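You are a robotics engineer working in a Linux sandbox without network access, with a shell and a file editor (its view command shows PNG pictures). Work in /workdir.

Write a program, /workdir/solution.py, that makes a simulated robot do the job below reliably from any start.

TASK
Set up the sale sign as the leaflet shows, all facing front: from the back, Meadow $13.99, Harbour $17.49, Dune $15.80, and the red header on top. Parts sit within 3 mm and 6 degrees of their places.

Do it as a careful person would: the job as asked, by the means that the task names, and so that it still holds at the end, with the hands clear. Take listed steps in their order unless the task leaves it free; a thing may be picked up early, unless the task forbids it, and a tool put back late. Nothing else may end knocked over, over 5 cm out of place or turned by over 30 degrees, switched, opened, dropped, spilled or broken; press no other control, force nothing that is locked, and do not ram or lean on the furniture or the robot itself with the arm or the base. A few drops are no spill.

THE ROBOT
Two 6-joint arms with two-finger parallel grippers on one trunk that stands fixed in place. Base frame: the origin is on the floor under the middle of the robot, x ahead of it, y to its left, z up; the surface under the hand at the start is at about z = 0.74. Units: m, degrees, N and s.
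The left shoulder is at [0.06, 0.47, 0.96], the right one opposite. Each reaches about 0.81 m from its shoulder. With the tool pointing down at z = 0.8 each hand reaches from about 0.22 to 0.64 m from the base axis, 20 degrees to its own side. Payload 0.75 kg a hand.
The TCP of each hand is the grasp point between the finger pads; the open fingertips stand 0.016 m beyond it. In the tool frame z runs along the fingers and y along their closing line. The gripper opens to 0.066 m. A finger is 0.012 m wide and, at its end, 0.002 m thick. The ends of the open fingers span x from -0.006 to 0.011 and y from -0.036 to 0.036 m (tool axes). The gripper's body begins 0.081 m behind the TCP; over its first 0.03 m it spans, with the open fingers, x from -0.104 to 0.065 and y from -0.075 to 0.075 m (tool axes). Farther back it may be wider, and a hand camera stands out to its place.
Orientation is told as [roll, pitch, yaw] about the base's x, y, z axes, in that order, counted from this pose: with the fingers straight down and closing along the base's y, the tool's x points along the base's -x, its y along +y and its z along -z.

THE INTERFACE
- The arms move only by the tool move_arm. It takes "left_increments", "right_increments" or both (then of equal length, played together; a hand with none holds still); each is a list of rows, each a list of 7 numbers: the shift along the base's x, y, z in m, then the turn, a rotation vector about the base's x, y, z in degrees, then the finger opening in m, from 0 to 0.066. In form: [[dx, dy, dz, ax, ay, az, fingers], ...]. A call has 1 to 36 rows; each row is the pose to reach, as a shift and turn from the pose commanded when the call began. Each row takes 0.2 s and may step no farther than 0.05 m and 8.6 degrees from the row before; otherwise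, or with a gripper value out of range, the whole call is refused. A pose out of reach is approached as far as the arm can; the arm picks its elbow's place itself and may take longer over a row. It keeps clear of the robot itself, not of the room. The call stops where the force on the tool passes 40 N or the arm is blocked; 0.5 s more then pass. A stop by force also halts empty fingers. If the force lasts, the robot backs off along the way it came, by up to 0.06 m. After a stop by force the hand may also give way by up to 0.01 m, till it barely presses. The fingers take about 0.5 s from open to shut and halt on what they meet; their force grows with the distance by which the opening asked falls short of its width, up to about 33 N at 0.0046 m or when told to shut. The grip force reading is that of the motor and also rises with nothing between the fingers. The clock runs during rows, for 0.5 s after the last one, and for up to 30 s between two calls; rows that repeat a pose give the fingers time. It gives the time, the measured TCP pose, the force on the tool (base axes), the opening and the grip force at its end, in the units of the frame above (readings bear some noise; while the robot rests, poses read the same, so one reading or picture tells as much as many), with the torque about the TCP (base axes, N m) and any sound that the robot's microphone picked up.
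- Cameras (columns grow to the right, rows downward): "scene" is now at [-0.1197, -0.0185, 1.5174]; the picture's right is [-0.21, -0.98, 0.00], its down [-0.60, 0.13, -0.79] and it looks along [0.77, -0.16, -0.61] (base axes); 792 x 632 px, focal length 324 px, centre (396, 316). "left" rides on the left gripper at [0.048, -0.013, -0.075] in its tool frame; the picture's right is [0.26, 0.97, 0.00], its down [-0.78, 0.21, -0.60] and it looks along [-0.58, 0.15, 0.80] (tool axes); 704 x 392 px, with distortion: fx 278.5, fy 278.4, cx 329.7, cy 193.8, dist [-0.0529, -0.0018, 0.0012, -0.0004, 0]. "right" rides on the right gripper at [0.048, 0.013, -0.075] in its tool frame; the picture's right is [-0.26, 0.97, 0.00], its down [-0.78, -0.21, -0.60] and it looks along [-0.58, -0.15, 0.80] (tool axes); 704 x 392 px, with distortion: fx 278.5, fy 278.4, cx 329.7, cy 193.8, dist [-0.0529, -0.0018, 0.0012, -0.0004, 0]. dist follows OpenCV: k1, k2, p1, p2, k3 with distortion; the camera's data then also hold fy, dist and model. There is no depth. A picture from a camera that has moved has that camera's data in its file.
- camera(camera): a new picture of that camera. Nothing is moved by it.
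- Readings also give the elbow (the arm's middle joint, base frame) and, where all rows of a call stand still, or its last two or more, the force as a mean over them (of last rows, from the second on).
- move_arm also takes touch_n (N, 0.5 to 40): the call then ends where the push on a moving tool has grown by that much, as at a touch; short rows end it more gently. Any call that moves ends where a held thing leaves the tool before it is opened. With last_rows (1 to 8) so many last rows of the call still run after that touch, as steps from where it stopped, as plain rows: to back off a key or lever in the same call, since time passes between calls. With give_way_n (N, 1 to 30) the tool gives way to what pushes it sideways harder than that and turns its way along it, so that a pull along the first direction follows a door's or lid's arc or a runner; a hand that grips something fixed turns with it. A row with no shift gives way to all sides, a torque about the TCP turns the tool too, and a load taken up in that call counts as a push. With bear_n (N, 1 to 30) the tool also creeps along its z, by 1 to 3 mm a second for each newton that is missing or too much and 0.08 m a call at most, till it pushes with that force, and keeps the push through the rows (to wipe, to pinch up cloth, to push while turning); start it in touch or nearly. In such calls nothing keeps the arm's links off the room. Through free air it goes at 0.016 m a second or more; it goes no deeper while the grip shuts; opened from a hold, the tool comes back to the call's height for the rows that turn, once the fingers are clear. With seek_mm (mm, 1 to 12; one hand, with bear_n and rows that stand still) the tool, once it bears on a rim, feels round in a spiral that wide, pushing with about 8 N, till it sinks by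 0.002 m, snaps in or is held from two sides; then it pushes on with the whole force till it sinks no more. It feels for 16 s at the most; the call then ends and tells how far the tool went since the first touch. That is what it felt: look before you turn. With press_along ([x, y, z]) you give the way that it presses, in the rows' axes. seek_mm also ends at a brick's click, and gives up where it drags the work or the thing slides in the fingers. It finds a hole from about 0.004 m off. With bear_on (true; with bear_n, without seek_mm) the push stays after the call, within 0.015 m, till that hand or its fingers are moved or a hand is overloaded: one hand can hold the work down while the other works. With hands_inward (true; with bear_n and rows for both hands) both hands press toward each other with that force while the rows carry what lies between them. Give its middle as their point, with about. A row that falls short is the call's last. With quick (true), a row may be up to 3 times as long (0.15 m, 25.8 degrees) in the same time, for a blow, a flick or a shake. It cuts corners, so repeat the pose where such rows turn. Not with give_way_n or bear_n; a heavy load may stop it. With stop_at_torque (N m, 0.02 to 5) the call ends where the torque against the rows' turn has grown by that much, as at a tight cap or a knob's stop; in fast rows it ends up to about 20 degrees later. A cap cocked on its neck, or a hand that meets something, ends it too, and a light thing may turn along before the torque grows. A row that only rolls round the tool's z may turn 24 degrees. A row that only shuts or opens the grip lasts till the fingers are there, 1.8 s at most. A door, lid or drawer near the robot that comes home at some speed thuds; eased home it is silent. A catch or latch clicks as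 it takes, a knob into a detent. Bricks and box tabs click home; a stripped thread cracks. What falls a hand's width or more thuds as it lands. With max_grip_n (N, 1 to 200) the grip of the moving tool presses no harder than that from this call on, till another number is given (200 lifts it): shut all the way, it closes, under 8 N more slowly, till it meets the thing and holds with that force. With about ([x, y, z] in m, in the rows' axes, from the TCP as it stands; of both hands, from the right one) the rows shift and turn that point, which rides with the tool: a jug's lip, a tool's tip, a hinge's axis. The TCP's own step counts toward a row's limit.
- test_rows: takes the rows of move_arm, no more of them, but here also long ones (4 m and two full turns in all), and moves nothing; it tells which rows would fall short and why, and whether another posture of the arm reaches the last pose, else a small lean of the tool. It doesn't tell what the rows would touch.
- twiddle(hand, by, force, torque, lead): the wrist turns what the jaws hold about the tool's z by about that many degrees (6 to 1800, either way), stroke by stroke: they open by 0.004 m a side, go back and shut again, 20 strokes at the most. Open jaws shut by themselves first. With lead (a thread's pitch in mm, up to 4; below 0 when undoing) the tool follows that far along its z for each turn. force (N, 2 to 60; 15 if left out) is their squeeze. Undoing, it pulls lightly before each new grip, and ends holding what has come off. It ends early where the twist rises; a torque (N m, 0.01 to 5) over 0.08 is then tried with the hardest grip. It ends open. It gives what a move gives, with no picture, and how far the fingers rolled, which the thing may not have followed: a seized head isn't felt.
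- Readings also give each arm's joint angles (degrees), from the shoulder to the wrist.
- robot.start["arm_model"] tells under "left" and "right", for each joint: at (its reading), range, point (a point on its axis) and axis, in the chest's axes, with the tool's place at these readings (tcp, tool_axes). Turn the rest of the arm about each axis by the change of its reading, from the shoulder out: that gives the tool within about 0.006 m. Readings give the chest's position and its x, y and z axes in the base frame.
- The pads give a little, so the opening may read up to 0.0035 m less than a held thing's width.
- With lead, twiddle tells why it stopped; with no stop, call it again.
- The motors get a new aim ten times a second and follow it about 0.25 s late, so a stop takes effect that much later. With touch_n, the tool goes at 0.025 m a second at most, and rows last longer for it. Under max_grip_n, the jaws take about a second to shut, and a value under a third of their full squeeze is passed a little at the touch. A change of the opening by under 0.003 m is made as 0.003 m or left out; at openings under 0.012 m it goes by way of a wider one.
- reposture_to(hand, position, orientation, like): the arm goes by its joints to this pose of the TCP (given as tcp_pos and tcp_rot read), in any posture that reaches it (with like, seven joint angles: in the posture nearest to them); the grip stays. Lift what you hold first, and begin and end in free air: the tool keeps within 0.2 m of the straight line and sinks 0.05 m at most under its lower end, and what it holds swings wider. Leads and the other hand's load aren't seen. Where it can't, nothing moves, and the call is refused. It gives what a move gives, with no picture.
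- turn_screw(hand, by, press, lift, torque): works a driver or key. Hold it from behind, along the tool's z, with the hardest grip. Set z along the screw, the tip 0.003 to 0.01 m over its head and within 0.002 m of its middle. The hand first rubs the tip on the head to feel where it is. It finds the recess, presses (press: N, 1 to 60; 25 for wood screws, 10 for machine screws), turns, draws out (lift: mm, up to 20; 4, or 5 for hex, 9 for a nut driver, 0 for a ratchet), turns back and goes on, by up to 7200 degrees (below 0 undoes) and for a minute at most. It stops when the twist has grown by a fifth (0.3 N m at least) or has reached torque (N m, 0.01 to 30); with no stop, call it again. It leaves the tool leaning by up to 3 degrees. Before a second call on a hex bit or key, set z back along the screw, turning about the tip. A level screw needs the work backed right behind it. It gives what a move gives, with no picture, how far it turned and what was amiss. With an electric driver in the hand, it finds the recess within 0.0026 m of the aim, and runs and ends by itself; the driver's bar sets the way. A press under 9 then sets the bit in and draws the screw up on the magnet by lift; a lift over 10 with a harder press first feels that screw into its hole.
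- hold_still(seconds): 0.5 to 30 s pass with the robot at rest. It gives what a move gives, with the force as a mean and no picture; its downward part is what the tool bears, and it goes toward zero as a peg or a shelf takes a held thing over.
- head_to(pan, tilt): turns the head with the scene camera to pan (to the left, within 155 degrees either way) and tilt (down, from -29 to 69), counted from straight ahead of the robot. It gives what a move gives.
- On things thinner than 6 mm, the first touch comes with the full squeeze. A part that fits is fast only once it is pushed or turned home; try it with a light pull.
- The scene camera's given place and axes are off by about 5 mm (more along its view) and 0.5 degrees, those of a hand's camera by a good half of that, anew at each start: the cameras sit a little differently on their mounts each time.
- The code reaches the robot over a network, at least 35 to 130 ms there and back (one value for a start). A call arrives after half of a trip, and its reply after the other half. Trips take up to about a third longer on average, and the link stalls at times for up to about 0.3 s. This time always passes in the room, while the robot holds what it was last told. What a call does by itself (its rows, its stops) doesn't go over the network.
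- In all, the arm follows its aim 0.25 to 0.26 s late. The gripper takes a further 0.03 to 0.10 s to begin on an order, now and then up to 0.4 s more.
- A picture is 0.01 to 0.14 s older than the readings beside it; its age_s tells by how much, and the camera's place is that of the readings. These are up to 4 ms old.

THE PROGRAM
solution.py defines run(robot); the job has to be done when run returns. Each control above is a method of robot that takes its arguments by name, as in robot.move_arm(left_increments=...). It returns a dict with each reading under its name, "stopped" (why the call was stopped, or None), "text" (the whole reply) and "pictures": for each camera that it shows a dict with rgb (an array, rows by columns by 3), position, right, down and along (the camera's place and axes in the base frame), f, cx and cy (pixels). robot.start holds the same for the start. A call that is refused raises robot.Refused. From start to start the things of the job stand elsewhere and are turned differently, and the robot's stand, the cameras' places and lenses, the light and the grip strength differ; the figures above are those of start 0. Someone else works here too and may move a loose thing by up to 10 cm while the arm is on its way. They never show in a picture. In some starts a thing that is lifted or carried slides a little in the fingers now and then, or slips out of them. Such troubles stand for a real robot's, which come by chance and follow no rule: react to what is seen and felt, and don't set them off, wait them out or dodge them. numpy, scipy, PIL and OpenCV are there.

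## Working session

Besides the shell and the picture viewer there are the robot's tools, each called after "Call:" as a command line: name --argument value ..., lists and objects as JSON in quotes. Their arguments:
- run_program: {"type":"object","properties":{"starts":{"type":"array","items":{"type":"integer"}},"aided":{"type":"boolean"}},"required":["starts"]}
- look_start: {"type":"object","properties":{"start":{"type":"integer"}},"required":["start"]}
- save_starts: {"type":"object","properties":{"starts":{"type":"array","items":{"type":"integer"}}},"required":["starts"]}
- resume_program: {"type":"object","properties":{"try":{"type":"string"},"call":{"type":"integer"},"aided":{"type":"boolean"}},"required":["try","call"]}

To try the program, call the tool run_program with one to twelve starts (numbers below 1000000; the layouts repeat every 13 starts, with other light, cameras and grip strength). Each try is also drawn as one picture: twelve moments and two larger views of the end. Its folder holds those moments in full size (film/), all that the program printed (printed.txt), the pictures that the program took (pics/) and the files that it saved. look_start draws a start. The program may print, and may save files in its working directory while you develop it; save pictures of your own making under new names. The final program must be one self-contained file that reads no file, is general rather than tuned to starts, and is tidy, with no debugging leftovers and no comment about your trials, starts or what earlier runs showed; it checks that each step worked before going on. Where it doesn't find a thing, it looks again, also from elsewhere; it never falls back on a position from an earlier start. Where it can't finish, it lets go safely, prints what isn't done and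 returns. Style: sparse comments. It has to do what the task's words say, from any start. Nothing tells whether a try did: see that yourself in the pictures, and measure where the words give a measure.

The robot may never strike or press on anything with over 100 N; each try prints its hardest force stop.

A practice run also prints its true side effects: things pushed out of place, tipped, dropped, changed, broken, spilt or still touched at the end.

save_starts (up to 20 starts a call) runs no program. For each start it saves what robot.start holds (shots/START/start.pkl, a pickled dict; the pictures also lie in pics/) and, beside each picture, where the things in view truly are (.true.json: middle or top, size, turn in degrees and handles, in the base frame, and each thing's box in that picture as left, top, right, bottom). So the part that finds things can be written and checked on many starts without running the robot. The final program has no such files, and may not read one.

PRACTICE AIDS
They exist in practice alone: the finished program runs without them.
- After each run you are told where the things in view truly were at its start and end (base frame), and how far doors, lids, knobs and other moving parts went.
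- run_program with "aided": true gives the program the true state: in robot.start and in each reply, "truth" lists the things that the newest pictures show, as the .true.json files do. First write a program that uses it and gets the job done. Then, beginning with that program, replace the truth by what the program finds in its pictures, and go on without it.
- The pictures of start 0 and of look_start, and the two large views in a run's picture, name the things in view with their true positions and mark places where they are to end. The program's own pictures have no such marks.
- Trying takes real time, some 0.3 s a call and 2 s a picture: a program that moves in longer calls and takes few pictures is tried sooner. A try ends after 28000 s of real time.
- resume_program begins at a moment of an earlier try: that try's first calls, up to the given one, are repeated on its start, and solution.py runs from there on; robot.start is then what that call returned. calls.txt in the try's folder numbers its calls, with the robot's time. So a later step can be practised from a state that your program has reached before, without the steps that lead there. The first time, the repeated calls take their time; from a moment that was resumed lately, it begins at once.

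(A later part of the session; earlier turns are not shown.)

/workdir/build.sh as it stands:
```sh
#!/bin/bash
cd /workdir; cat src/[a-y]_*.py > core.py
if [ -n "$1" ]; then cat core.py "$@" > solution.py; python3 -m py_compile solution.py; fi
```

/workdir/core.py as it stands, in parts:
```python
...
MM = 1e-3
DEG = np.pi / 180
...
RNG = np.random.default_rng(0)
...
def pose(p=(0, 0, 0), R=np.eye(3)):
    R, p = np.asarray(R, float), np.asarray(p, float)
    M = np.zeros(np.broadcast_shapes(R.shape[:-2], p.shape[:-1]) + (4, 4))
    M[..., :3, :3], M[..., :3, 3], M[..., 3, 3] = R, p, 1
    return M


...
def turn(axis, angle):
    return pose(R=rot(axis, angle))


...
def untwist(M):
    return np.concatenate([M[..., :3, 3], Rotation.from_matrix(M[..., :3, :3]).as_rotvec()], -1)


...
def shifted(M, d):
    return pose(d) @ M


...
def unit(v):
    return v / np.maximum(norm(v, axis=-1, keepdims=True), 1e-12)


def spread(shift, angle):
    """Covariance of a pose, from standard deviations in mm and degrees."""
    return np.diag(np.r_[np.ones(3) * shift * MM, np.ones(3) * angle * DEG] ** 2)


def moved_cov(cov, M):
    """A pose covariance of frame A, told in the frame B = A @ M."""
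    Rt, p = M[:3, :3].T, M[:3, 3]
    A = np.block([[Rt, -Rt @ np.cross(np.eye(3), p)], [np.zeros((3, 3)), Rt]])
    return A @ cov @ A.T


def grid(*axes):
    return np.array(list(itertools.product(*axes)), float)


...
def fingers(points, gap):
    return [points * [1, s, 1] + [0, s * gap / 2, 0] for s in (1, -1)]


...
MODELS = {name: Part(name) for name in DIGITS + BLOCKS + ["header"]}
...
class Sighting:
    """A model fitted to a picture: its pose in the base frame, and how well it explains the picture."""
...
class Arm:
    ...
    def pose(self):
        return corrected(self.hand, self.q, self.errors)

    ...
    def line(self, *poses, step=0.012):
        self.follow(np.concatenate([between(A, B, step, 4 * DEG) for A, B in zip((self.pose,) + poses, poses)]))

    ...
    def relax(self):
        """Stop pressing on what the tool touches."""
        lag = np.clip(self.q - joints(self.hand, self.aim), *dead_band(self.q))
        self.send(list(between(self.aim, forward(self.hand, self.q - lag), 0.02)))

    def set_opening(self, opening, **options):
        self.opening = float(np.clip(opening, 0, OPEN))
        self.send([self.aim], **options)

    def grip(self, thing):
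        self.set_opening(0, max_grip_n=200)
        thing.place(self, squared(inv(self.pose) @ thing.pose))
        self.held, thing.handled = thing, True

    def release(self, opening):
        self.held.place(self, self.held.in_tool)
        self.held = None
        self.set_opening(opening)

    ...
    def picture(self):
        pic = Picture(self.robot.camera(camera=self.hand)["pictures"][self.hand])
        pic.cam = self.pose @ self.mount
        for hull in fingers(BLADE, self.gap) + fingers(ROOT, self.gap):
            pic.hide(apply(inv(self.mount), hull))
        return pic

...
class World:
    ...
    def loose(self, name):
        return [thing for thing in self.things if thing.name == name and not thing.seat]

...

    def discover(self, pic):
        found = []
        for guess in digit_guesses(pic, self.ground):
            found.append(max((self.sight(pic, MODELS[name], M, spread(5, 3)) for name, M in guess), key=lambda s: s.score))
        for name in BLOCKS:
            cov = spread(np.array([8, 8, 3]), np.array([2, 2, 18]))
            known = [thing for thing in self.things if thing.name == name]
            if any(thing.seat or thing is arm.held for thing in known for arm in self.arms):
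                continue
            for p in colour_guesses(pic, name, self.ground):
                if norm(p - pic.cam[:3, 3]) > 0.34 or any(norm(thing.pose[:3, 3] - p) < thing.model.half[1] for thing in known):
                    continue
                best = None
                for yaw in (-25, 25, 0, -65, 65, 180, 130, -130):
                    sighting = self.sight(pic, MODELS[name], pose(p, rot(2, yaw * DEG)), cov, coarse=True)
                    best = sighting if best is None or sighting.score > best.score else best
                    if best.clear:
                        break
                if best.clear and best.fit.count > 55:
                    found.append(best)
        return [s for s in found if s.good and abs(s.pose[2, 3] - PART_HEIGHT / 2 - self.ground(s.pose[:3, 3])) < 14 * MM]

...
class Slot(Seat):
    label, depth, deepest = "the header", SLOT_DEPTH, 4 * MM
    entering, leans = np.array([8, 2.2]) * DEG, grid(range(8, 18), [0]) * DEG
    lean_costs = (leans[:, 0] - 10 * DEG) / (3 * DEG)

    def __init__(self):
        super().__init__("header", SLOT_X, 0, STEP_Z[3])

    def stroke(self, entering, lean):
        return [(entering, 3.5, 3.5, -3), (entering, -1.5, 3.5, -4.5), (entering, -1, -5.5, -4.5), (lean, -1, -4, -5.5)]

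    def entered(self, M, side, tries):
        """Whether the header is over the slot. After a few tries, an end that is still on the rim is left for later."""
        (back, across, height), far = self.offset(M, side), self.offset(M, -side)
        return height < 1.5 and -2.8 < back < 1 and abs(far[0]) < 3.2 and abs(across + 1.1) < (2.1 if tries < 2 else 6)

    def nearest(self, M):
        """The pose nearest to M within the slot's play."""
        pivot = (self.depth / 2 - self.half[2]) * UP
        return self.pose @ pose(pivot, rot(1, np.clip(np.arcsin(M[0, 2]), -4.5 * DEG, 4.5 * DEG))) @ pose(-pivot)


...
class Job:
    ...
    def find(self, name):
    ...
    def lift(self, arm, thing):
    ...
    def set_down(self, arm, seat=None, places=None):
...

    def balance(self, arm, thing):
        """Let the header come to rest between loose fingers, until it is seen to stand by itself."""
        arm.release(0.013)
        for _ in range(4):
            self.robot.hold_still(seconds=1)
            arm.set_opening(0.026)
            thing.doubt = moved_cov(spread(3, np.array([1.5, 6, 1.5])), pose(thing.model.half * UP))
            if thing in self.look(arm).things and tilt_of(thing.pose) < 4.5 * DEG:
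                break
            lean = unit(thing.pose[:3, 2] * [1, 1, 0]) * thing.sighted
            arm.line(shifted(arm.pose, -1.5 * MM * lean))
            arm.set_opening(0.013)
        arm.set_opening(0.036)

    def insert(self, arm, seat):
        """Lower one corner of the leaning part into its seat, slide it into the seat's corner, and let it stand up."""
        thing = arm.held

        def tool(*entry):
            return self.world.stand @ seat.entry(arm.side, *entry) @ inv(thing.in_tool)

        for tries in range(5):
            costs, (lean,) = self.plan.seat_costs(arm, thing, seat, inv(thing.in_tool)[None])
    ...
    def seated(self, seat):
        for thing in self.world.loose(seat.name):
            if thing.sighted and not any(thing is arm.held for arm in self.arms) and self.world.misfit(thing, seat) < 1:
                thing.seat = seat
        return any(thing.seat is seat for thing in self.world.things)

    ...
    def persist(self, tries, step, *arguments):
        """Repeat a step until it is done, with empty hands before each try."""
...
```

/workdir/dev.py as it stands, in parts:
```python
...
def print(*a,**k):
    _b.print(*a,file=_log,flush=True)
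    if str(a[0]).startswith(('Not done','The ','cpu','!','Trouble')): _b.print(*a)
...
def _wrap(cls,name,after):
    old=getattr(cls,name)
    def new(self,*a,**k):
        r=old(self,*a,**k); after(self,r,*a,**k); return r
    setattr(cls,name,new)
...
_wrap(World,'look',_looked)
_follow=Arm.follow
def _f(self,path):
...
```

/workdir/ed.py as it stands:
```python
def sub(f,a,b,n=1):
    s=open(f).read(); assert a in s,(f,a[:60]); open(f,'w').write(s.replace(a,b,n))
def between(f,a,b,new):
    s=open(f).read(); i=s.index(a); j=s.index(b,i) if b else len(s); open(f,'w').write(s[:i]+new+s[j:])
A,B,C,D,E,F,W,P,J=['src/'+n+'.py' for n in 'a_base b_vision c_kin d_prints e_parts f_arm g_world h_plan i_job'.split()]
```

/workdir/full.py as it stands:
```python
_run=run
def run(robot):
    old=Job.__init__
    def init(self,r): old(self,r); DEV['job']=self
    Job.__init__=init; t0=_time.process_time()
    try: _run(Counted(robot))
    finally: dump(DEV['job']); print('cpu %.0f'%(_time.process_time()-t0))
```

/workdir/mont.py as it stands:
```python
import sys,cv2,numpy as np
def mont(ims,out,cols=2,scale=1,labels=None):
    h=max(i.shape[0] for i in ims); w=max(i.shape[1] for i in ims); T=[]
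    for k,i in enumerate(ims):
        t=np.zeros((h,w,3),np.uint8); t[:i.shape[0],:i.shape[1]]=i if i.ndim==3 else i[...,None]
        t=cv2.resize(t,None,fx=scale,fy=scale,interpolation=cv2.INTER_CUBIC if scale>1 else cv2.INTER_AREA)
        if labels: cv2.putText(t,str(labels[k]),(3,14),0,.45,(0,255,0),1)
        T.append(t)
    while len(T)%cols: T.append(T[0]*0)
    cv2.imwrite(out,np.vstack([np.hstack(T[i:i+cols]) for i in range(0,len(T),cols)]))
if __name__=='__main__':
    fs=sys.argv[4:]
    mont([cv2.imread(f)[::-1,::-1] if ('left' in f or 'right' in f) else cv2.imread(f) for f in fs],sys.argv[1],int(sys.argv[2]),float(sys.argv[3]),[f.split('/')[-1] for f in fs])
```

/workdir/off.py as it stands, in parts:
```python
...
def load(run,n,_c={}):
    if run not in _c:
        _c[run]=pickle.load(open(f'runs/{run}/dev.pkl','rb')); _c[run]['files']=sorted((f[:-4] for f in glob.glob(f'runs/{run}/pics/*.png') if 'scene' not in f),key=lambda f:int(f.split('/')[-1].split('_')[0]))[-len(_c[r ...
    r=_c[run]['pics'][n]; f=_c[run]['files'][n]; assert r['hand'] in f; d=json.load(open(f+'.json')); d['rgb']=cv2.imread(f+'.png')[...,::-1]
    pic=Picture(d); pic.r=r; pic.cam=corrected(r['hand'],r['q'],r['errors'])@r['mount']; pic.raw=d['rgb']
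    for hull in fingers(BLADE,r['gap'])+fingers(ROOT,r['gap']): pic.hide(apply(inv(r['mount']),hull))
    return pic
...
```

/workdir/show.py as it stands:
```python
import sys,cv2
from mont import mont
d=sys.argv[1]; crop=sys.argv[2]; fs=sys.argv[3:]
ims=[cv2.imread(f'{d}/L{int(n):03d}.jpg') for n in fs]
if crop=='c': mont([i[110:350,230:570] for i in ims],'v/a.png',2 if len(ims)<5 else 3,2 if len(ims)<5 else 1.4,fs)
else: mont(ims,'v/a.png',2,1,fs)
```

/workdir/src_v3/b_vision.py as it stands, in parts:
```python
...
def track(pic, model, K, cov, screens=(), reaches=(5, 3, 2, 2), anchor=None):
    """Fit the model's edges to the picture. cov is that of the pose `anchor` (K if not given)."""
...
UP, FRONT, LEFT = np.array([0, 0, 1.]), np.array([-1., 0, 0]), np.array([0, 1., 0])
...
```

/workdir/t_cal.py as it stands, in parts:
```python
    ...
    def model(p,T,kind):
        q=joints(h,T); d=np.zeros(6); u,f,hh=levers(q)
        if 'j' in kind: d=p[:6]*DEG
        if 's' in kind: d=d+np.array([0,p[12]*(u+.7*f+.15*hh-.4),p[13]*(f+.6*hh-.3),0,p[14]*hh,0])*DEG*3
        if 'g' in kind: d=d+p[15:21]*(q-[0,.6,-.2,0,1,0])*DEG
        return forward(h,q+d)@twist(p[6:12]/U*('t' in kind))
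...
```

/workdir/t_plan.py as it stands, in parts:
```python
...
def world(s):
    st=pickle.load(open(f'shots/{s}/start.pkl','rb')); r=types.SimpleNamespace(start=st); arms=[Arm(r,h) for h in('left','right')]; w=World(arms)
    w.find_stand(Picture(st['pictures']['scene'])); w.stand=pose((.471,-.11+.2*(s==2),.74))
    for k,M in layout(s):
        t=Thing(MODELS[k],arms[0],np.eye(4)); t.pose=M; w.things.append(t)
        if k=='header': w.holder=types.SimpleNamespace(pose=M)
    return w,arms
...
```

```bash
cd /workdir; grep -E "Hhea|lean|Trouble|insert" runs/020_start24/log.txt | sed -E 's/ S[0-9./]+//; s/Hhea \S+//; s/ gap\S+//; s/ c[0-9]+//; s/\[[a-z0-9 ]*\]//' | tr -s ' ' | awk '{printf "%s%s", $0, (NR%4? " ; ":"\n")}' | cut -c1-260
```

```text
L10 r lean7.2 pitch-1.8 z781 ; L14 r lean3.1 pitch0.4 z783 ; L21 r lean1.6 pitch-0.5 z787 ; L31 r lean1.4 pitch-0.6 z782
L39 r lean0.7 pitch-0.1 z781 ; L40 r lean2.9 pitch-1.2 z778 ; L41 r G[ 0.6 88. 12.3] y-90.0 r-0.5 t-4.3  ; L42 r G[ 0.6 88.1 11.8] y-89.8 r-0.1 t-4.1 
L43 r lean-6.1 pitch-1.4 z769 ; L44 r lean-4.2 pitch-0.7 z769 ; L45 r lean-3.1 pitch-1.1 z771 ; L46 r lean0.4 pitch-0.4 z776
L47 r lean1.1 pitch-0.5 z775 ; L48 r G[ -0. -86.4 11.1] y90.2 r0.2 t30.1  ; L49 r G[ -0.1 -86.7 11.4] y90.4 r0.2 t30.3  ; L50 r lean0.1 pitch-0.0 z774
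L51 r lean0.2 pitch-0.6 z773 ; L52 l lean-0.2 pitch-0.4 z776 ; L53 r lean0.2 pitch-0.6 z774 ; L54 r G[ -0.1 -86.7 10.8] y90.4 r0.5 t30.9 
L55 r G[ -0. -86.7 10.8] y90.5 r0.4 t30.9  ; L56 r lean-0.4 pitch-7.1 z759 ; L57 r lean-0.6 pitch-9.2 z754 ; L58 r lean-0.6 pitch-9.0 z755
L59 r lean-0.5 pitch-9.4 z754 ; L60 r lean-0.7 pitch-6.5 z753 ; L62 l lean-0.0 pitch-0.5 z777 ; L63 r lean0.2 pitch-1.1 z774
L64 r G[ 0.1 -89. 11.1] y90.0 r0.2 t30.4  ; L65 r G[ -0.1 -89.3 11.7] y90.1 r0.1 t30.2  ; L66 r lean0.1 pitch-0.2 z774 ; L67 r lean0.1 pitch-1.1 z772
L68 l lean-0.2 pitch-0.6 z777 ; L69 r lean0.2 pitch-0.6 z775 ; L70 r G[ -0. -89.2 12.5] y90.3 r0.4 t30.2  ; L71 r G[ 0. -89.1 12. ] y90.4 r0.4 t30.7 
L72 r lean-0.0 pitch-0.3 z775 ; L73 r lean0.1 pitch-0.8 z773 ; L74 l lean-0.3 pitch-0.4 z776 ; L75 r lean0.1 pitch-1.1 z774
L76 r G[ -0.1 -86.2 12.5] y90.5 r0.5 t31.0  ; L77 r G[ -0.2 -86.5 12.8] y90.5 r0.3 t31.0  ; L78 r lean0.0 pitch-0.3 z774 ; L79 r lean0.1 pitch-0.9 z772
L80 l lean-0.4 pitch-0.5 z776 ; L81 r lean0.2 pitch-1.2 z773 ; L82 r G[ -0.1 -88.4 9.8] y90.0 r-0.2 t30.4  ; L83 r G[ 0. -88.3 9.3] y90.3 r0.1 t30.8 
L84 r lean-0.3 pitch-6.4 z760 ; L85 r lean-0.7 pitch-7.0 z759 ; L86 r lean-0.7 pitch-7.2 z758 ; L87 r lean-0.7 pitch-7.2 z758
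L90 l lean-0.2 pitch-0.5 z778 ; L91 r lean0.3 pitch-0.5 z775 ; L92 r G[ 0. -89.3 12.9] y90.5 r0.8 t30.7  ; L93 r G[ 0. -89.4 12.9] y90.5 r0.7 t30.8 
L94 r lean-0.1 pitch-5.9 z761 ; L95 r lean-0.5 pitch-9.3 z754 ; L96 r lean-0.6 pitch-9.3 z754 ; L97 r lean-0.6 pitch-9.5 z753
L100 l lean-0.2 pitch-0.4 z778 ; L101 r lean0.3 pitch-0.5 z775 ; L102 r G[ 0. -88.5 12.4] y90.4 r0.7 t30.6  ; L103 r G[ 0. -88.6 12.5] y90.5 r0.5 t30.8 
L104 r lean0.1 pitch-0.1 z775 ; L105 r lean0.0 pitch-0.9 z772 ; L106 l lean-0.4 pitch-0.4 z777 ; L107 r lean0.2 pitch-0.8 z774
L108 r G[ -0. -88.6 11.2] y90.0 r0.0 t30.0  ; L109 r G[ -0.1 -88.6 11.3] y90.2 r0.0 t30.1  ; L113 r lean-0.6 pitch-9.0 z756 ; L116 l lean-0.3 pitch-0.4 z777
L117 r lean0.3 pitch-0.4 z775 ; L118 r G[ 0.1 -88.3 12. ] y90.0 r0.1 t30.5  ; L119 r G[ 0.1 -88.3 12. ] y90.2 r0.2 t30.4  ; L121 r lean-0.7 pitch-7.4 z759
L122 r lean-1.0 pitch-7.2 z760 ; L123 r lean-1.0 pitch-7.0 z760 ; L124 r lean-0.9 pitch-5.2 z760 ; L126 l lean-0.3 pitch-0.4 z778
L127 r lean0.1 pitch-0.6 z777 ; L128 r G[ 0.1 -90.1 13.5] y90.1 r0.5 t29.8  ; L129 r G[ -0. -90.7 14. ] y90.4 r0.3 t30.2  ; L130 r lean0.1 pitch-0.2 z775
L131 r lean0.1 pitch-1.1 z772 ; L132 l lean-0.5 pitch-0.5 z777 ; L133 r lean0.2 pitch-0.5 z774 ; L134 r G[ -0.1 -88.4 11.1] y90.3 r0.3 t30.3 
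 -- insert ; L135 r G[ 0. -87.9 10.8] y90.3 r0.1 t30.3 off[ -5.7 1. 37.6 1.8 -16. -0.4] ; L136 r G[ 0.3 -86.5 9.7] y89.9 r0.6 t29.2 off[ -8.2 0.4 24.6 3.1 -16.5 0.3] ; Trouble: the stand is not seen where it was.
L137 r G[ 0. -87.9 10.8] y90.4 r0.3 t30.2  ; L138 r lean0.0 pitch-0.2 z775 ; L139 r lean0.2 pitch-0.8 z773 ; L141 r lean-1.1 pitch-0.4 z771
L148 l lean-0.2 pitch-0.3 z776 ; L149 r lean3.4 pitch-0.9 z775 ; L150 r G[ -0.1 -84.8 13.6] y90.3 r-0.4 t29.5  ;  -- insert
L151 r G[ -0.1 -84.7 13.7] y90.5 r-0.2 t29.6 off[-10. -3.8 36.9 1.7 -16.7 0.2] ; L152 r G[ 0.4 -82.8 12.1] y89.8 r-0.0 t28.2 off[ -7.9 1.3 26.7 2.9 -16.4 0.5] ; L153 r G[ 0.4 -82.7 11.8] y90.0 r0.5 t28.4 off[ -9. -1.8 17.3 1. -17.1 -0.5] ; L154 r G[ 0. -84.2 1
L155 r lean0.0 pitch0.1 z774 ; L156 r lean0.2 pitch-0.6 z773 ; L157 l lean-0.2 pitch-0.3 z776 ; L158 r lean3.1 pitch-0.8 z775
L159 r G[ -0. -85.3 13.4] y90.1 r-0.3 t30.1  ;  -- insert ; L160 r G[ -0.1 -85.5 13.5] y90.3 r-0.1 t30.1 off[ -7.9 0.9 39.9 1.5 -16.6 -0.1] ; L161 r G[ 0.3 -84.3 12.1] y90.3 r0.4 t30.1 off[ -7.2 -0.6 22.3 2. -16.3 -0.4]
L162 r G[ 0.6 -83.1 11. ] y90.0 r0.7 t29.4 off[-11. -3.7 17.5 1. -16.9 0.3] ; L163 r G[ 0.1 -84.9 13. ] y90.4 r0.2 t30.0  ; L164 r lean0.4 pitch0.3 z775 ; L165 r lean0.4 pitch-0.3 z773
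L166 l lean-0.2 pitch-0.3 z776 ; L167 r lean0.5 pitch-1.0 z774 ; L168 r G[ 0.1 -88.4 11. ] y90.1 r-0.1 t30.3  ;  -- insert
L169 r G[ 0.2 -87.7 10.9] y90.1 r0.1 t29.4 off[ -7.3 2.4 37.6 2.4 -17.4 0.4] ; L170 r G[ 0.2 -87.7 11. ] y90.1 r-0.0 t29.5 off[ -5.5 1. 22.1 2. -17.2 -0.3] ; L171 r G[ -0. -87.4 11. ] y90.2 r0.4 t29.9 off[-11. -2.2 9.6 0.1 -17.6 -0.3] ; L172 r lean0.8 pitch-0.
L173 r lean1.0 pitch0.1 z819 off[-1.5 -0.6 0.2 0.1 -0.9 -0.1] ; 
```

```bash
cd /workdir; sed -n '/^L134/,$p' runs/020_start24/log.txt | grep -vE "^L14[0-7]" | cut -c1-150 | head -48;  python3 show.py runs/020_start24 f 43 56 136 153
```

```text
L134 c538 r Hhea 0.88/0.96 G[ -0.1 -88.4  11.1] y90.3 r0.3 t30.3 gap4.8 []
  -- insert c538
L135 c540 r Hhea 0.99/0.88 G[  0.  -87.9  10.8] y90.3 r0.1 t30.3 gap4.8 [] off[ -5.7   1.   37.6   1.8 -16.   -0.4]
L136 c542 r Hhea 0.99/0.98 G[  0.3 -86.5   9.7] y89.9 r0.6 t29.2 gap4.8 [] off[ -8.2   0.4  24.6   3.1 -16.5   0.3]
Trouble: the stand is not seen where it was.
  -- set_down c542
L137 c544 r S0.78/283 Hhea 0.88/0.96 G[  0.  -87.9  10.8] y90.4 r0.3 t30.2 gap4.8 []
  -- balance c546
L138 c550 r [2 hea] lean0.0 pitch-0.2 z775
L139 c553 r S0.80/439 [2 hea dun] lean0.2 pitch-0.8 z773
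  -- view c581
L148 c585 l [2 2 hea] lean-0.2 pitch-0.3 z776
  -- reach c585
L149 c589 r S0.92/466 [hea] lean3.4 pitch-0.9 z775
L150 c594 r S0.86/311 Hhea 0.85/0.98 G[ -0.1 -84.8  13.6] y90.3 r-0.4 t29.5 gap4.8 [dun]
  -- insert c594
L151 c596 r S0.72/325 Hhea 0.99/0.95 G[ -0.1 -84.7  13.7] y90.5 r-0.2 t29.6 gap4.8 [] off[-10.   -3.8  36.9   1.7 -16.7   0.2]
L152 c598 r S0.69/306 Hhea 1.00/0.92 G[  0.4 -82.8  12.1] y89.8 r-0.0 t28.2 gap4.8 [] off[ -7.9   1.3  26.7   2.9 -16.4   0.5]
L153 c602 r S0.74/272 Hhea 0.97/0.92 G[  0.4 -82.7  11.8] y90.0 r0.5 t28.4 gap4.8 [] off[ -9.   -1.8  17.3   1.  -17.1  -0.5]
  -- set_down c604
L154 c606 r S0.91/260 Hhea 0.86/0.96 G[  0.  -84.2  13.2] y90.4 r0.2 t29.1 gap4.8 [dun]
  -- balance c608
L155 c612 r [2 hea] lean0.0 pitch0.1 z774
L156 c615 r S0.89/406 [2 hea] lean0.2 pitch-0.6 z773
  -- view c615
L157 c619 l [2 2 hea] lean-0.2 pitch-0.3 z776
  -- reach c619
L158 c623 r S0.91/441 [2 hea] lean3.1 pitch-0.8 z775
L159 c628 r S0.88/266 Hhea 0.85/0.98 G[ -0.  -85.3  13.4] y90.1 r-0.3 t30.1 gap4.8 [dun]
  -- insert c628
L160 c632 r S0.76/318 Hhea 1.00/0.96 G[ -0.1 -85.5  13.5] y90.3 r-0.1 t30.1 gap4.8 [] off[ -7.9   0.9  39.9   1.5 -16.6  -0.1]
L161 c634 r S0.70/308 Hhea 1.00/0.96 G[  0.3 -84.3  12.1] y90.3 r0.4 t30.1 gap4.8 [] off[ -7.2  -0.6  22.3   2.  -16.3  -0.4]
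L162 c637 r S0.79/267 Hhea 0.98/0.96 G[  0.6 -83.1  11. ] y90.0 r0.7 t29.4 gap4.8 [] off[-11.   -3.7  17.5   1.  -16.9   0.3]
  -- set_down c639
L163 c641 r Hhea 0.87/0.96 G[  0.1 -84.9  13. ] y90.4 r0.2 t30.0 gap4.8 [2]
  -- balance c643
L164 c647 r [hea] lean0.4 pitch0.3 z775
L165 c650 r [hea] lean0.4 pitch-0.3 z773
  -- view c650
L166 c654 l [2 2 hea] lean-0.2 pitch-0.3 z776
  -- reach c654
L167 c658 r [hea] lean0.5 pitch-1.0 z774
L168 c663 r Hhea 0.88/0.98 G[  0.1 -88.4  11. ] y90.1 r-0.1 t30.3 gap4.8 [2]
  -- insert c663
L169 c665 r S0.77/349 Hhea 1.00/0.96 G[  0.2 -87.7  10.9] y90.1 r0.1 t29.4 gap4.8 [] off[ -7.3   2.4  37.6   2.4 -17.4   0.4]
L170 c667 r S0.72/276 Hhea 1.00/0.84 G[  0.2 -87.7  11. ] y90.1 r-0.0 t29.5 gap4.8 [] off[ -5.5   1.   22.1   2.  -17.2  -0.3]
L171 c670 r S0.75/230 Hhea 0.93/0.89 G[ -0.  -87.4  11. ] y90.2 r0.4 t29.9 gap4.8 [] off[-11.   -2.2   9.6   0.1 -17.6  -0.3]
  -- drop_in c671
```

View /workdir/v/a.png

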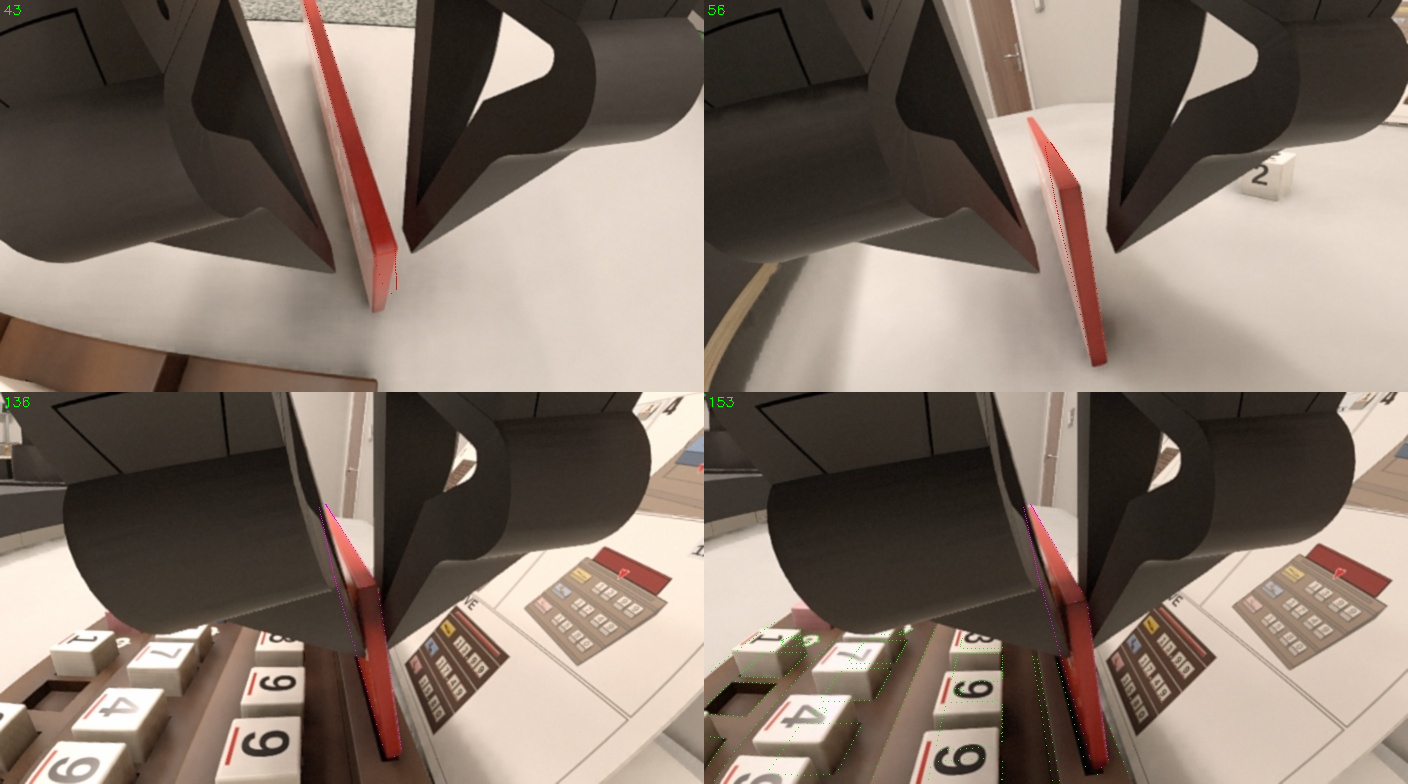

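```bash
cd /workdir; cat > t_bal.py <<'E'
from off import *
run='020_start24'; m=MODELS['header']
for n in (43,50,56,84,94,121):
    pic=load(run,n); prev=[p for p in (load(run,k) for k in (n-1,n-2)) if p.r['held']][0]
    K=inv(pic.r['mount'])@prev.r['held'][1]
    cov=moved_cov(spread(3, np.array([1.5, 6, 1.5])), pose(m.half * UP))
    for c,reach in ((cov,(3,2,2,2)),(cov,(8,5,3,2,2)),(moved_cov(spread(1.5, np.array([1, 3, 1])), pose(m.half * UP)),(10,7,5,3,2,2))):
        s=Sighting(pic,m,track(pic,m,K,c,(),reach)); print(n,'%.2f %.2f'%(s.likeness,s.fit.support),s.fit.count,untwist(inv(K)@s.fit.K)*U)
E
python3 t_bal.py; sed -n '/^def search/,/^class Fit/p' src/b_vision.py
```

```text
43 0.29 0.16 127 [ 0.82  1.61  0.8  -0.26 -0.31  0.42]
43 0.28 0.21 125 [ 0.97 -1.83  0.69 -0.   -0.68  0.66]
43 0.28 0.21 126 [ 0.87 -1.8   0.41  0.43 -0.86  0.61]
def search(pic, model, K, cov, screens=(), rounds=9, n=250):
    """Coarse pose by the cross-entropy method, about K with covariance cov."""
    groups = open_groups(model, inv(K)[:3, 3], screens)
    if not groups:
        return K
    some = groups[0][1]
    some = some[sample(pic.free, pic.project(apply(K, some))) > 0][::7]
    some = some if len(some) else groups[0][1][::7]
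    prior, mean = inv(cov), np.zeros(6)
    cov = cov * 2
    for _ in range(rounds):
        x = np.r_[[mean], RNG.multivariate_normal(mean, cov, n)]
        Ks = K @ twist(x)
        scatter = np.median(pic.project(apply(Ks[:40], some)).std(0))
        blur = int(np.clip(2 ** np.floor(np.log2(scatter / 3 + 1e-6)), 1, model.coarsest))
        score = likeness(pic, groups, Ks, blur) - 0.002 * np.einsum("ni,ij,nj->n", x, prior, x)
        best = x[np.argsort(-score)[:n // 10]]
        mean, cov = best.mean(0), 0.7 * np.cov(best.T) + 0.25 * cov
    return K @ twist(mean)


def find_edges(pic, uv, tangent, sign, reach):
    """The nearest strong edge across each point: its offset in pixels, its strength, the normals."""
    normal = np.c_[-tangent[:, 1], tangent[:, 0]]
    s = np.arange(-reach - 1, reach + 1.01, 0.5)
    wide = np.where(sign == 0, 1.5, 0.5)[:, None, None, None]
    at = (uv[:, None, None] + normal[:, None, None] * s[:, None, None]
          + tangent[:, None, None] * wide * np.arange(-1, 2)[:, None])
    profile = sample(pic.rgb, at).mean(2)
    slope = profile[:, 2:] - profile[:, :-2]
    g = np.where(sign[:, None] == 0, norm(slope, axis=2) / 3 ** 0.5, slope.mean(2) * sign[:, None])
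    s = s[1:-1]
    peak = (g[:, 1:-1] >= g[:, 2:]) & (g[:, 1:-1] > g[:, :-2])
    k = np.argmax(np.sqrt(np.maximum(g[:, 1:-1], 0)) * peak * np.exp(-0.7 * (s[1:-1] / reach) ** 2), 1) + 1
    i = np.arange(len(k))
    a, b, c = g[i, k - 1], g[i, k], g[i, k + 1]
    return s[k] + np.clip(0.25 * (a - c) / np.minimum(a - 2 * b + c, -1e-6), -0.5, 0.5), b * peak[i, k - 1], normal


class Fit:Traceback (most recent call last):
  File "/workdir/t_bal.py", line 4, in <module>
    pic=load(run,n); prev=[p for p in (load(run,k) for k in (n-1,n-2)) if p.r['held']][0]
                                      ^^^^^^^^^^^^^^^^^^^^^^^^^^^^^^^^
  File "/workdir/t_bal.py", line 4, in <genexpr>
    pic=load(run,n); prev=[p for p in (load(run,k) for k in (n-1,n-2)) if p.r['held']][0]
                                       ~~~~^^^^^^^
  File "/workdir/off.py", line 8, in load
    r=_c[run]['pics'][n]; f=_c[run]['files'][n]; assert r['hand'] in f; d=json.load(open(f+'.json')); d['rgb']=cv2.imread(f+'.png')[...,::-1]
                                                        ^^^^^^^^^^^^^^
AssertionError
```

```bash
cd /workdir; ls runs/020_start24/pics | grep png | sed -n '1,4p;200,204p' | tr '\n' ' '; ls runs/020_start24/pics | grep png | tail -3; grep -c . runs/020_start24/calls.txt; tail -2 runs/020_start24/calls.txt; grep -E "^L(0|1|2|173) " runs/020_start24/log.txt | cut -c1-30; grep camera runs/020_start24/calls.txt | head -8
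```

```text
1000_right.png 1006_right.png 1009_right.png 1014_left.png 989_left.png
993_right.png
998_right.png
1361
1360 2412.6 s move_arm
1361 2413.3 s reposture_to
L0 c12 r []
L1 c14 r S0.74/1285 []
L2 c16 r S0.75/621 [9 9]
L173 c679 r S0.87/643 [9 9 4 9
3 5.5 s camera
4 5.6 s camera
7 10.1 s camera
8 10.2 s camera
10 11.5 s camera
12 13.4 s camera
14 18.3 s camera
16 21.2 s camera
```

```bash
cd /workdir; ls runs/020_start24/pics | wc -l; ls runs/020_start24/pics | grep png | sort -n | sed -n '1,5p;$p' | tr '\n' ' '; grep -n camera runs/020_start24/calls.txt | awk '$1+0>677' | head -8;  grep -c camera runs/020_start24/calls.txt; ls runs/019_start24/pics | grep png | sort -n | sed -n '1,8p;$p' | tr '\n' ' '
```

```text
386
736_right.png 738_left.png 739_right.png 740_left.png 741_left.png 1428_right.png 679:679 1217.1 s camera
680:680 1217.2 s camera
681:681 1217.3 s camera
682:682 1217.4 s camera
685:685 1224.1 s camera
686:686 1224.2 s camera
688:688 1225.3 s camera
690:690 1227.1 s camera
402
000_left.png 000_right.png 000_scene.png 004_left.png 005_left.png 008_right.png 009_right.png 012_scene.png 1065_right.png 
```

```bash
cd /workdir; python3 - <<'E'
from ed import *
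between('off.py',"        _c[run]=pickle","    r=_c[run]","""        _c[run]=D=pickle.load(open(f'runs/{run}/dev.pkl','rb')); fs=sorted((f[:-4] for f in glob.glob(f'runs/{run}/pics/*.png')),key=lambda f:int(f.split('/')[-1].split('_')[0]))
        cams=[int(l.split()[0]) for l in open(f'runs/{run}/calls.txt') if 'camera' in l]; by=dict(zip(cams[::-1],fs[::-1])); last=[c for c in cams if 'scene' not in by.get(c,'scene')][-1]
        D['files']=[by[p['call']+last-D['pics'][-1]['call']] for p in D['pics']]
""")
E
python3 t_bal.py
```

```text
43 0.66 0.98 124 [0.74 1.79 3.71 0.46 0.24 0.25]
43 0.66 0.99 124 [0.7  1.74 3.38 0.51 0.2  0.24]
43 0.66 0.98 126 [0.57 1.47 2.27 0.63 0.08 0.25]
50 0.65 0.94 149 [ 0.15  0.57  2.08 -0.13  0.16 -0.02]
50 0.65 0.91 149 [ 0.25  0.64  1.79 -0.25  0.21 -0.07]
50 0.65 0.91 149 [ 0.24  0.66  1.8  -0.24  0.21 -0.06]
56 0.65 0.95 149 [ 0.14 -0.01  1.22 -0.51 -0.02 -0.11]
56 0.65 0.95 149 [ 0.15  0.    1.17 -0.53 -0.   -0.12]
56 0.65 0.95 149 [ 0.16  0.06  1.15 -0.53  0.   -0.11]
84 0.55 0.34 149 [ 0.04 -0.55 -0.45 -0.44 -0.86  0.14]
84 0.66 0.91 149 [-2.04 -0.34 -1.25 -0.83  0.23  0.25]
84 0.66 0.94 149 [-2.21 -0.31 -0.71 -0.54  0.14  0.35]
94 0.69 0.91 149 [-0.69  0.11  0.73 -0.48 -0.02 -0.09]
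94 0.68 0.91 149 [-0.68  0.17  0.7  -0.48 -0.   -0.1 ]
94 0.69 0.91 149 [-0.68  0.19  0.67 -0.49 -0.   -0.1 ]
121 0.64 0.94 149 [-0.44  1.83  2.87 -0.25  0.35  0.1 ]
121 0.64 0.94 149 [-0.46  1.5   2.93 -0.28  0.33  0.08]
121 0.64 0.94 149 [-0.46  1.34  2.92 -0.31  0.34  0.07]
```

```bash
cd /workdir; python3 - <<'E'
from ed import *
sub(P,'grid(range(8, 18), [0])','grid(range(8, 20), [0])')
between(J,'''            thing.doubt = moved_cov(spread(3, np.array([1.5, 6''','''            arm.set_opening(0.013)
        arm.set_opening(0.036)''','''            lean = self.world.see_lean(arm, thing)
            if norm(lean) < 4.5 * DEG:
                break
            arm.line(shifted(arm.pose, -2 * MM * unit(lean)))
''')
sub(W,'''    def discover(self, pic):''','''    def see_lean(self, arm, thing):
        """Which way and how far the header leans between the open fingers."""
        pic, foot = arm.picture(), pose(-thing.model.half * UP)
        guesses = inv(pic.cam) @ thing.pose @ foot @ turn(1, np.array([0, -8, 8]) * DEG) @ inv(foot)
        fits = [track(pic, thing.model, K, spread(2, 0.7), reaches=(8, 5, 3, 2, 2)) for K in guesses]
        return (pic.cam @ max(fits, key=lambda fit: fit.support).K)[:3, 2] * [1, 1, 0]

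    def discover(self, pic):''')
sub('dev.py',"_follow=Arm.follow","_wrap(World,'see_lean',lambda w,r,*a:print('   lean',r[:2]/DEG))\n_follow=Arm.follow")
E
cat > st_head.py <<'E'
_rel=Arm.release
def _release(self,opening):
    th=self.held; _rel(self,opening)
    if opening==0.013:
        DEV['k']=k=DEV.get('k',0)+1; d=[0,6,-6,8,-8,0,5,-5,0][k%9]
        print('   push',d); 
        if d:
            T=self.pose; self.line(shifted(T,th.pose[:3,0]*d*MM),step=2*MM)
Arm.release=_release
def _work(self):
    self.persist(3,self.survey); seat=self.slot; DEV['seat']=seat
    for s in self.pockets: self.seated(s)
    def relay():
        self.find('header'); thing=self.world.loose('header')[0]
        places=self.plan.places(thing,seat)
        keep=RNG.random(len(places[0]))<.15; places=places[0][keep],places[1][keep]
        arm,direct=self.reach(thing,seat,self.plan.places(thing,seat)); self.lift(arm,thing); self.set_down(arm,seat,places); return True
    for i in range(8):
        if not self.persist(2,relay): break
    self.persist(5,self.advance,seat)
Job.work=_work
E
./build.sh dev.py full.py st_head.py
```

```text
(no output)
```

Call:
resume_program --try "019_start24" --call 677

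```text
start 24: the program crashed; ended at 1527 s after 202 calls; force stops 0; side effects: none; picture: runs/021_start24/film.png
truly, at the start (base frame, m): dune style block middle [0.371, -0.199, 0.754], turned -124.0 degrees; harbour style block middle [0.472, -0.324, 0.754], turned -57.0 degrees; meadow style block middle [0.633, -0.293, 0.754], turned -62.0 degrees; number one cube middle [0.41, 0.09, 0.754], turned -89.0 degrees; number five cube middle [0.657, 0.095, 0.754], turned -87.0 degrees; number eight cube middle [0.597, 0.07, 0.754], turned -101.0 degrees; number zero cube middle [0.545, -0.314, 0.754], turned -67.0 degrees; number one cube middle [0.402, -0.393, 0.754], turned -126.0 degrees; number seven cube middle [0.541, 0.129, 0.754], turned -86.0 degrees; number four cube middle [0.633, 0.154, 0.754], turned -98.0 degrees; number nine cube middle [0.481, 0.056, 0.754], turned -116.0 degrees; number one cube middle [0.535, 0.314, 0.754], turned -110.0 degrees; number three cube middle [0.595, 0.284, 0.754], turned -84.0 degrees; number nine cube middle [0.424, 0.22, 0.754], turned -71.0 degrees; number nine cube middle [0.478, 0.247, 0.754], turned -83.0 degrees; sale header middle [0.77, -0.362, 0.781], turned -71.0 degrees
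truly, at the end (base frame, m): dune style block middle [0.505, -0.025, 0.767], turned -89.0 degrees; harbour style block middle [0.57, -0.024, 0.779], turned -90.0 degrees; meadow style block middle [0.636, -0.025, 0.791], turned -90.0 degrees; number one cube middle [0.571, -0.097, 0.779], turned -90.0 degrees; number five cube middle [0.286, -0.147, 0.753], turned 179.0 degrees; number eight cube middle [0.504, -0.172, 0.767], turned -90.0 degrees; number zero cube middle [0.505, -0.204, 0.767], turned -90.0 degrees; number one cube middle [0.637, -0.096, 0.791], turned -90.0 degrees; number seven cube middle [0.571, -0.129, 0.779], turned -89.0 degrees; number four cube middle [0.571, -0.171, 0.779], turned -90.0 degrees; number nine cube middle [0.571, -0.203, 0.779], turned -90.0 degrees; number one cube middle [0.505, -0.097, 0.767], turned -90.0 degrees; number three cube middle [0.637, -0.129, 0.791], turned -90.0 degrees; number nine cube middle [0.638, -0.17, 0.791], turned -90.0 degrees; number nine cube middle [0.637, -0.204, 0.791], turned -90.0 degrees; sale header middle [0.345, 0.203, 0.743], turned -126.0 degrees
cpu 26
Traceback (most recent call last):
  File "solution.py", line 2012, in run
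    try: _run(Counted(robot))
         ~~~~^^^^^^^^^^^^^^^^
  File "solution.py", line 1931, in run
    job.work()
    ~~~~~~~~^^
  File "solution.py", line 2032, in _work
    if not self.persist(2,relay): break
           ~~~~~~~~~~~~^^^^^^^^^
  File "solution.py", line 1910, in persist
    if step(*arguments):
       ~~~~^^^^^^^^^^^^
  File "solution.py", line 2027, in relay
    self.find('header'); thing=self.world.loose('header')[0]
                               ~~~~~~~~~~~~~~~~~~~~~~~~~~^^^
IndexError: list index out of range
```

```bash
cd /workdir; grep -E "push|   lean|Trouble|insert|off\[" runs/021_start24/log.txt | sed -E 's/Hhea \S+//; s/ gap\S+//; s/ c[0-9]+//; s/\[[a-z0-9 ]*\]//' | tr -s ' ' | tr '\n' ';' | sed 's/push/\npush/g; s/;L/\nL/g' | cut -c1-260
```

```text
 
push 6; lean [ 0.9 -0.3]; 
push -6; lean [-8.5 2.8]; lean [ 4.8 -1.7]; lean [-8.5 2.7]; lean [-0.3 0. ]; 
push 8; lean [ 7. -3.2]; lean [ 7.3 -3.2]; lean [-7.8 2.2]; lean [-7.4 2.1];
```

```bash
cd /workdir; python3 - <<'E'
from ed import *
between(J,'    def balance(self','    def insert(','''    def balance(self, arm, thing):
        """Let the header go between loose fingers, and take it again until it is seen to stand by itself."""
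        down = arm.pose
        for tries_left in range(5, -1, -1):
            arm.release(0.013)
            self.robot.hold_still(seconds=1)
            arm.set_opening(0.026)
            if norm(self.world.see_lean(arm, thing)) < 4.5 * DEG or not tries_left:
                return arm.set_opening(0.036)
            arm.grip(thing)
            arm.line(shifted(down, 8 * MM * UP), shifted(down, -3 * MM * UP))
            arm.relax()

''')
sub('st_head.py','d=[0,6,-6,8,-8,0,5,-5,0][k%9]','d=[0,6,0,-6,0,8,0,-8,0][k%9]')
E
./build.sh dev.py full.py st_head.py
```

```text
(no output)
```

Call:
resume_program --try "019_start24" --call 677

```text
start 24: the program crashed; ended at 1531 s after 189 calls; force stops 0; side effects: none; picture: runs/022_start24/film.png
truly, at the start (base frame, m): dune style block middle [0.371, -0.199, 0.754], turned -124.0 degrees; harbour style block middle [0.472, -0.324, 0.754], turned -57.0 degrees; meadow style block middle [0.633, -0.293, 0.754], turned -62.0 degrees; number one cube middle [0.41, 0.09, 0.754], turned -89.0 degrees; number five cube middle [0.657, 0.095, 0.754], turned -87.0 degrees; number eight cube middle [0.597, 0.07, 0.754], turned -101.0 degrees; number zero cube middle [0.545, -0.314, 0.754], turned -67.0 degrees; number one cube middle [0.402, -0.393, 0.754], turned -126.0 degrees; number seven cube middle [0.541, 0.129, 0.754], turned -86.0 degrees; number four cube middle [0.633, 0.154, 0.754], turned -98.0 degrees; number nine cube middle [0.481, 0.056, 0.754], turned -116.0 degrees; number one cube middle [0.535, 0.314, 0.754], turned -110.0 degrees; number three cube middle [0.595, 0.284, 0.754], turned -84.0 degrees; number nine cube middle [0.424, 0.22, 0.754], turned -71.0 degrees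; number nine cube middle [0.478, 0.247, 0.754], turned -83.0 degrees; sale header middle [0.77, -0.362, 0.781], turned -71.0 degrees
truly, at the end (base frame, m): dune style block middle [0.505, -0.025, 0.767], turned -89.0 degrees; harbour style block middle [0.57, -0.024, 0.779], turned -90.0 degrees; meadow style block middle [0.636, -0.025, 0.791], turned -90.0 degrees; number one cube middle [0.571, -0.097, 0.779], turned -90.0 degrees; number five cube middle [0.286, -0.147, 0.753], turned 179.0 degrees; number eight cube middle [0.504, -0.172, 0.767], turned -90.0 degrees; number zero cube middle [0.505, -0.204, 0.767], turned -90.0 degrees; number one cube middle [0.637, -0.096, 0.791], turned -90.0 degrees; number seven cube middle [0.571, -0.129, 0.779], turned -89.0 degrees; number four cube middle [0.571, -0.171, 0.779], turned -90.0 degrees; number nine cube middle [0.571, -0.203, 0.779], turned -90.0 degrees; number one cube middle [0.505, -0.097, 0.767], turned -90.0 degrees; number three cube middle [0.637, -0.129, 0.791], turned -90.0 degrees; number nine cube middle [0.638, -0.17, 0.791], turned -90.0 degrees; number nine cube middle [0.637, -0.204, 0.791], turned -90.0 degrees; sale header middle [0.465, -0.36, 0.743], turned -65.0 degrees
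cpu 26
Traceback (most recent call last):
  File "solution.py", line 2012, in run
    try: _run(Counted(robot))
         ~~~~^^^^^^^^^^^^^^^^
  File "solution.py", line 1931, in run
    job.work()
    ~~~~~~~~^^
  File "solution.py", line 2032, in _work
    if not self.persist(2,relay): break
           ~~~~~~~~~~~~^^^^^^^^^
  File "solution.py", line 1910, in persist
    if step(*arguments):
       ~~~~^^^^^^^^^^^^
  File "solution.py", line 2027, in relay
    self.find('header'); thing=self.world.loose('header')[0]
                               ~~~~~~~~~~~~~~~~~~~~~~~~~~^^^
IndexError: list index out of range
```

```bash
cd /workdir; grep -E "push|   lean|Trouble|insert|off\[" runs/022_start24/log.txt | sed -E 's/Hhea \S+//; s/ gap\S+//; s/ c[0-9]+//; s/\[[a-z0-9 ]*\]//' | tr -s ' ' | tr '\n' ';' | sed 's/;L/\nL/g' | cut -c1-900
```

```text
 push 6; lean [4.8 5.1]; push 0; lean [-6. -4.4]; push -6; lean [-0.5 -0.9];
```

```bash
cd /workdir; grep -A14 -m1 "set_down" runs/022_start24/log.txt | cut -c1-140; python3 - <<'E'
import cv2,glob,json
from mont import mont
fs=sorted(glob.glob('runs/022_start24/pics/*right.png'),key=lambda f:int(f.split('/')[-1].split('_')[0]))
print([f.split('/')[-1][:-10] for f in fs][-10:])
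fs=fs[-7:-1]
mont([cv2.imread(f)[::-1,::-1][:,180:560] for f in fs],'v/a.png',3,1,[f.split('/')[-1] for f in fs])
E
```

```text
  -- set_down c133
L42 c135 r S0.82/131 Hhea 0.96/1.00 G[ 0.3 88.1 14. ] y-89.8 r-0.0 t-2.1 gap4.8 [0 9]
  -- balance c137
   push 6
   lean [4.8 5.1]
   push 0
   lean [-6.  -4.4]
   push -6
   lean [-0.5 -0.9]
L43 c160 r [9]
left off [ 0.1  1.1 -1.6  2.2  0.8 -2.9] gain [-0.   0.1 -0.   0.   0.1 -0.1] shift [ 1.3 -0.3 -0.7]
right off [ 0.2  0.4 -0.6  1.1 -1.8  1.8] gain [-0.2 -0.   0.1 -0.   0.  -0.4] shift [-1.1 -0.1 -0.6]
stand [ 477.  -103.4    0.5]
9(642,-196,791,0) 9(642,-163,791,0) har(577,-19,778,0) 4(576,-166,780,0) 0(509,-196,768,0) 9(576,-194,779,0) 8(510,-164,766,0) 7(577,-123,77
cpu 26
['859', '861', '869', '871', '876', '878', '885', '892', '900', '903']
```

View /workdir/v/a.png

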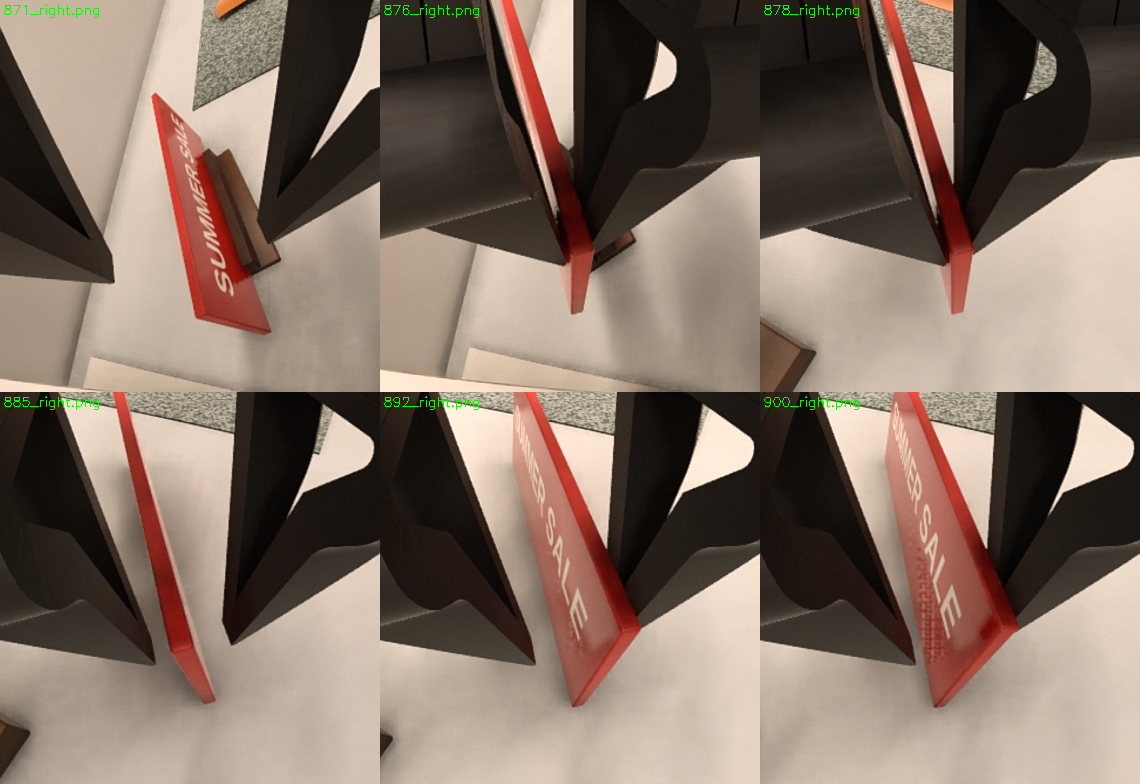

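```bash
cd /workdir; python3 - <<'E'
from ed import *
between(J,'    def balance(self','    def insert(','''    def balance(self, arm, thing):
        """Let the header come to rest between loose fingers, until it is seen to stand by itself."""
        arm.release(0.008)
        for _ in range(6):
            self.robot.hold_still(seconds=1)
            arm.set_opening(0.026)
            lean, sure = self.world.see_lean(arm, thing)
            if sure and norm(lean) < 4.5 * DEG:
                break
            arm.set_opening(0.008)
            arm.line(shifted(arm.pose, -2 * MM * sure * unit(lean)))
        arm.set_opening(0.036)

''')
between(W,'    def see_lean(','    def discover(','''    def see_lean(self, arm, thing):
        """Which way and how far the header leans between the open fingers, and whether that is seen well."""
        pic, foot = arm.picture(), pose(-thing.model.half * UP)
        guesses = inv(pic.cam) @ thing.pose @ foot @ turn(1, np.arange(-18, 19, 3) * DEG) @ inv(foot)
        best = max((track(pic, thing.model, K, spread(2, 0.7), reaches=(8, 5, 3, 2, 2)) for K in guesses), key=lambda fit: fit.support)
        return (pic.cam @ best.K)[:3, 2] * [1, 1, 0], best.support > 0.65

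''')
sub('dev.py',"print('   lean',r[:2]/DEG)","print('   lean',r[0][:2]/DEG,r[1])")
sub('st_head.py','d=[0,6,0,-6,0,8,0,-8,0][k%9]','d=[0,0,5,-5,0,7,-7,4,-4][k%9]')
sub('st_head.py','opening==0.013','opening==0.008')
E
./build.sh dev.py full.py st_head.py
```

```text
(no output)
```

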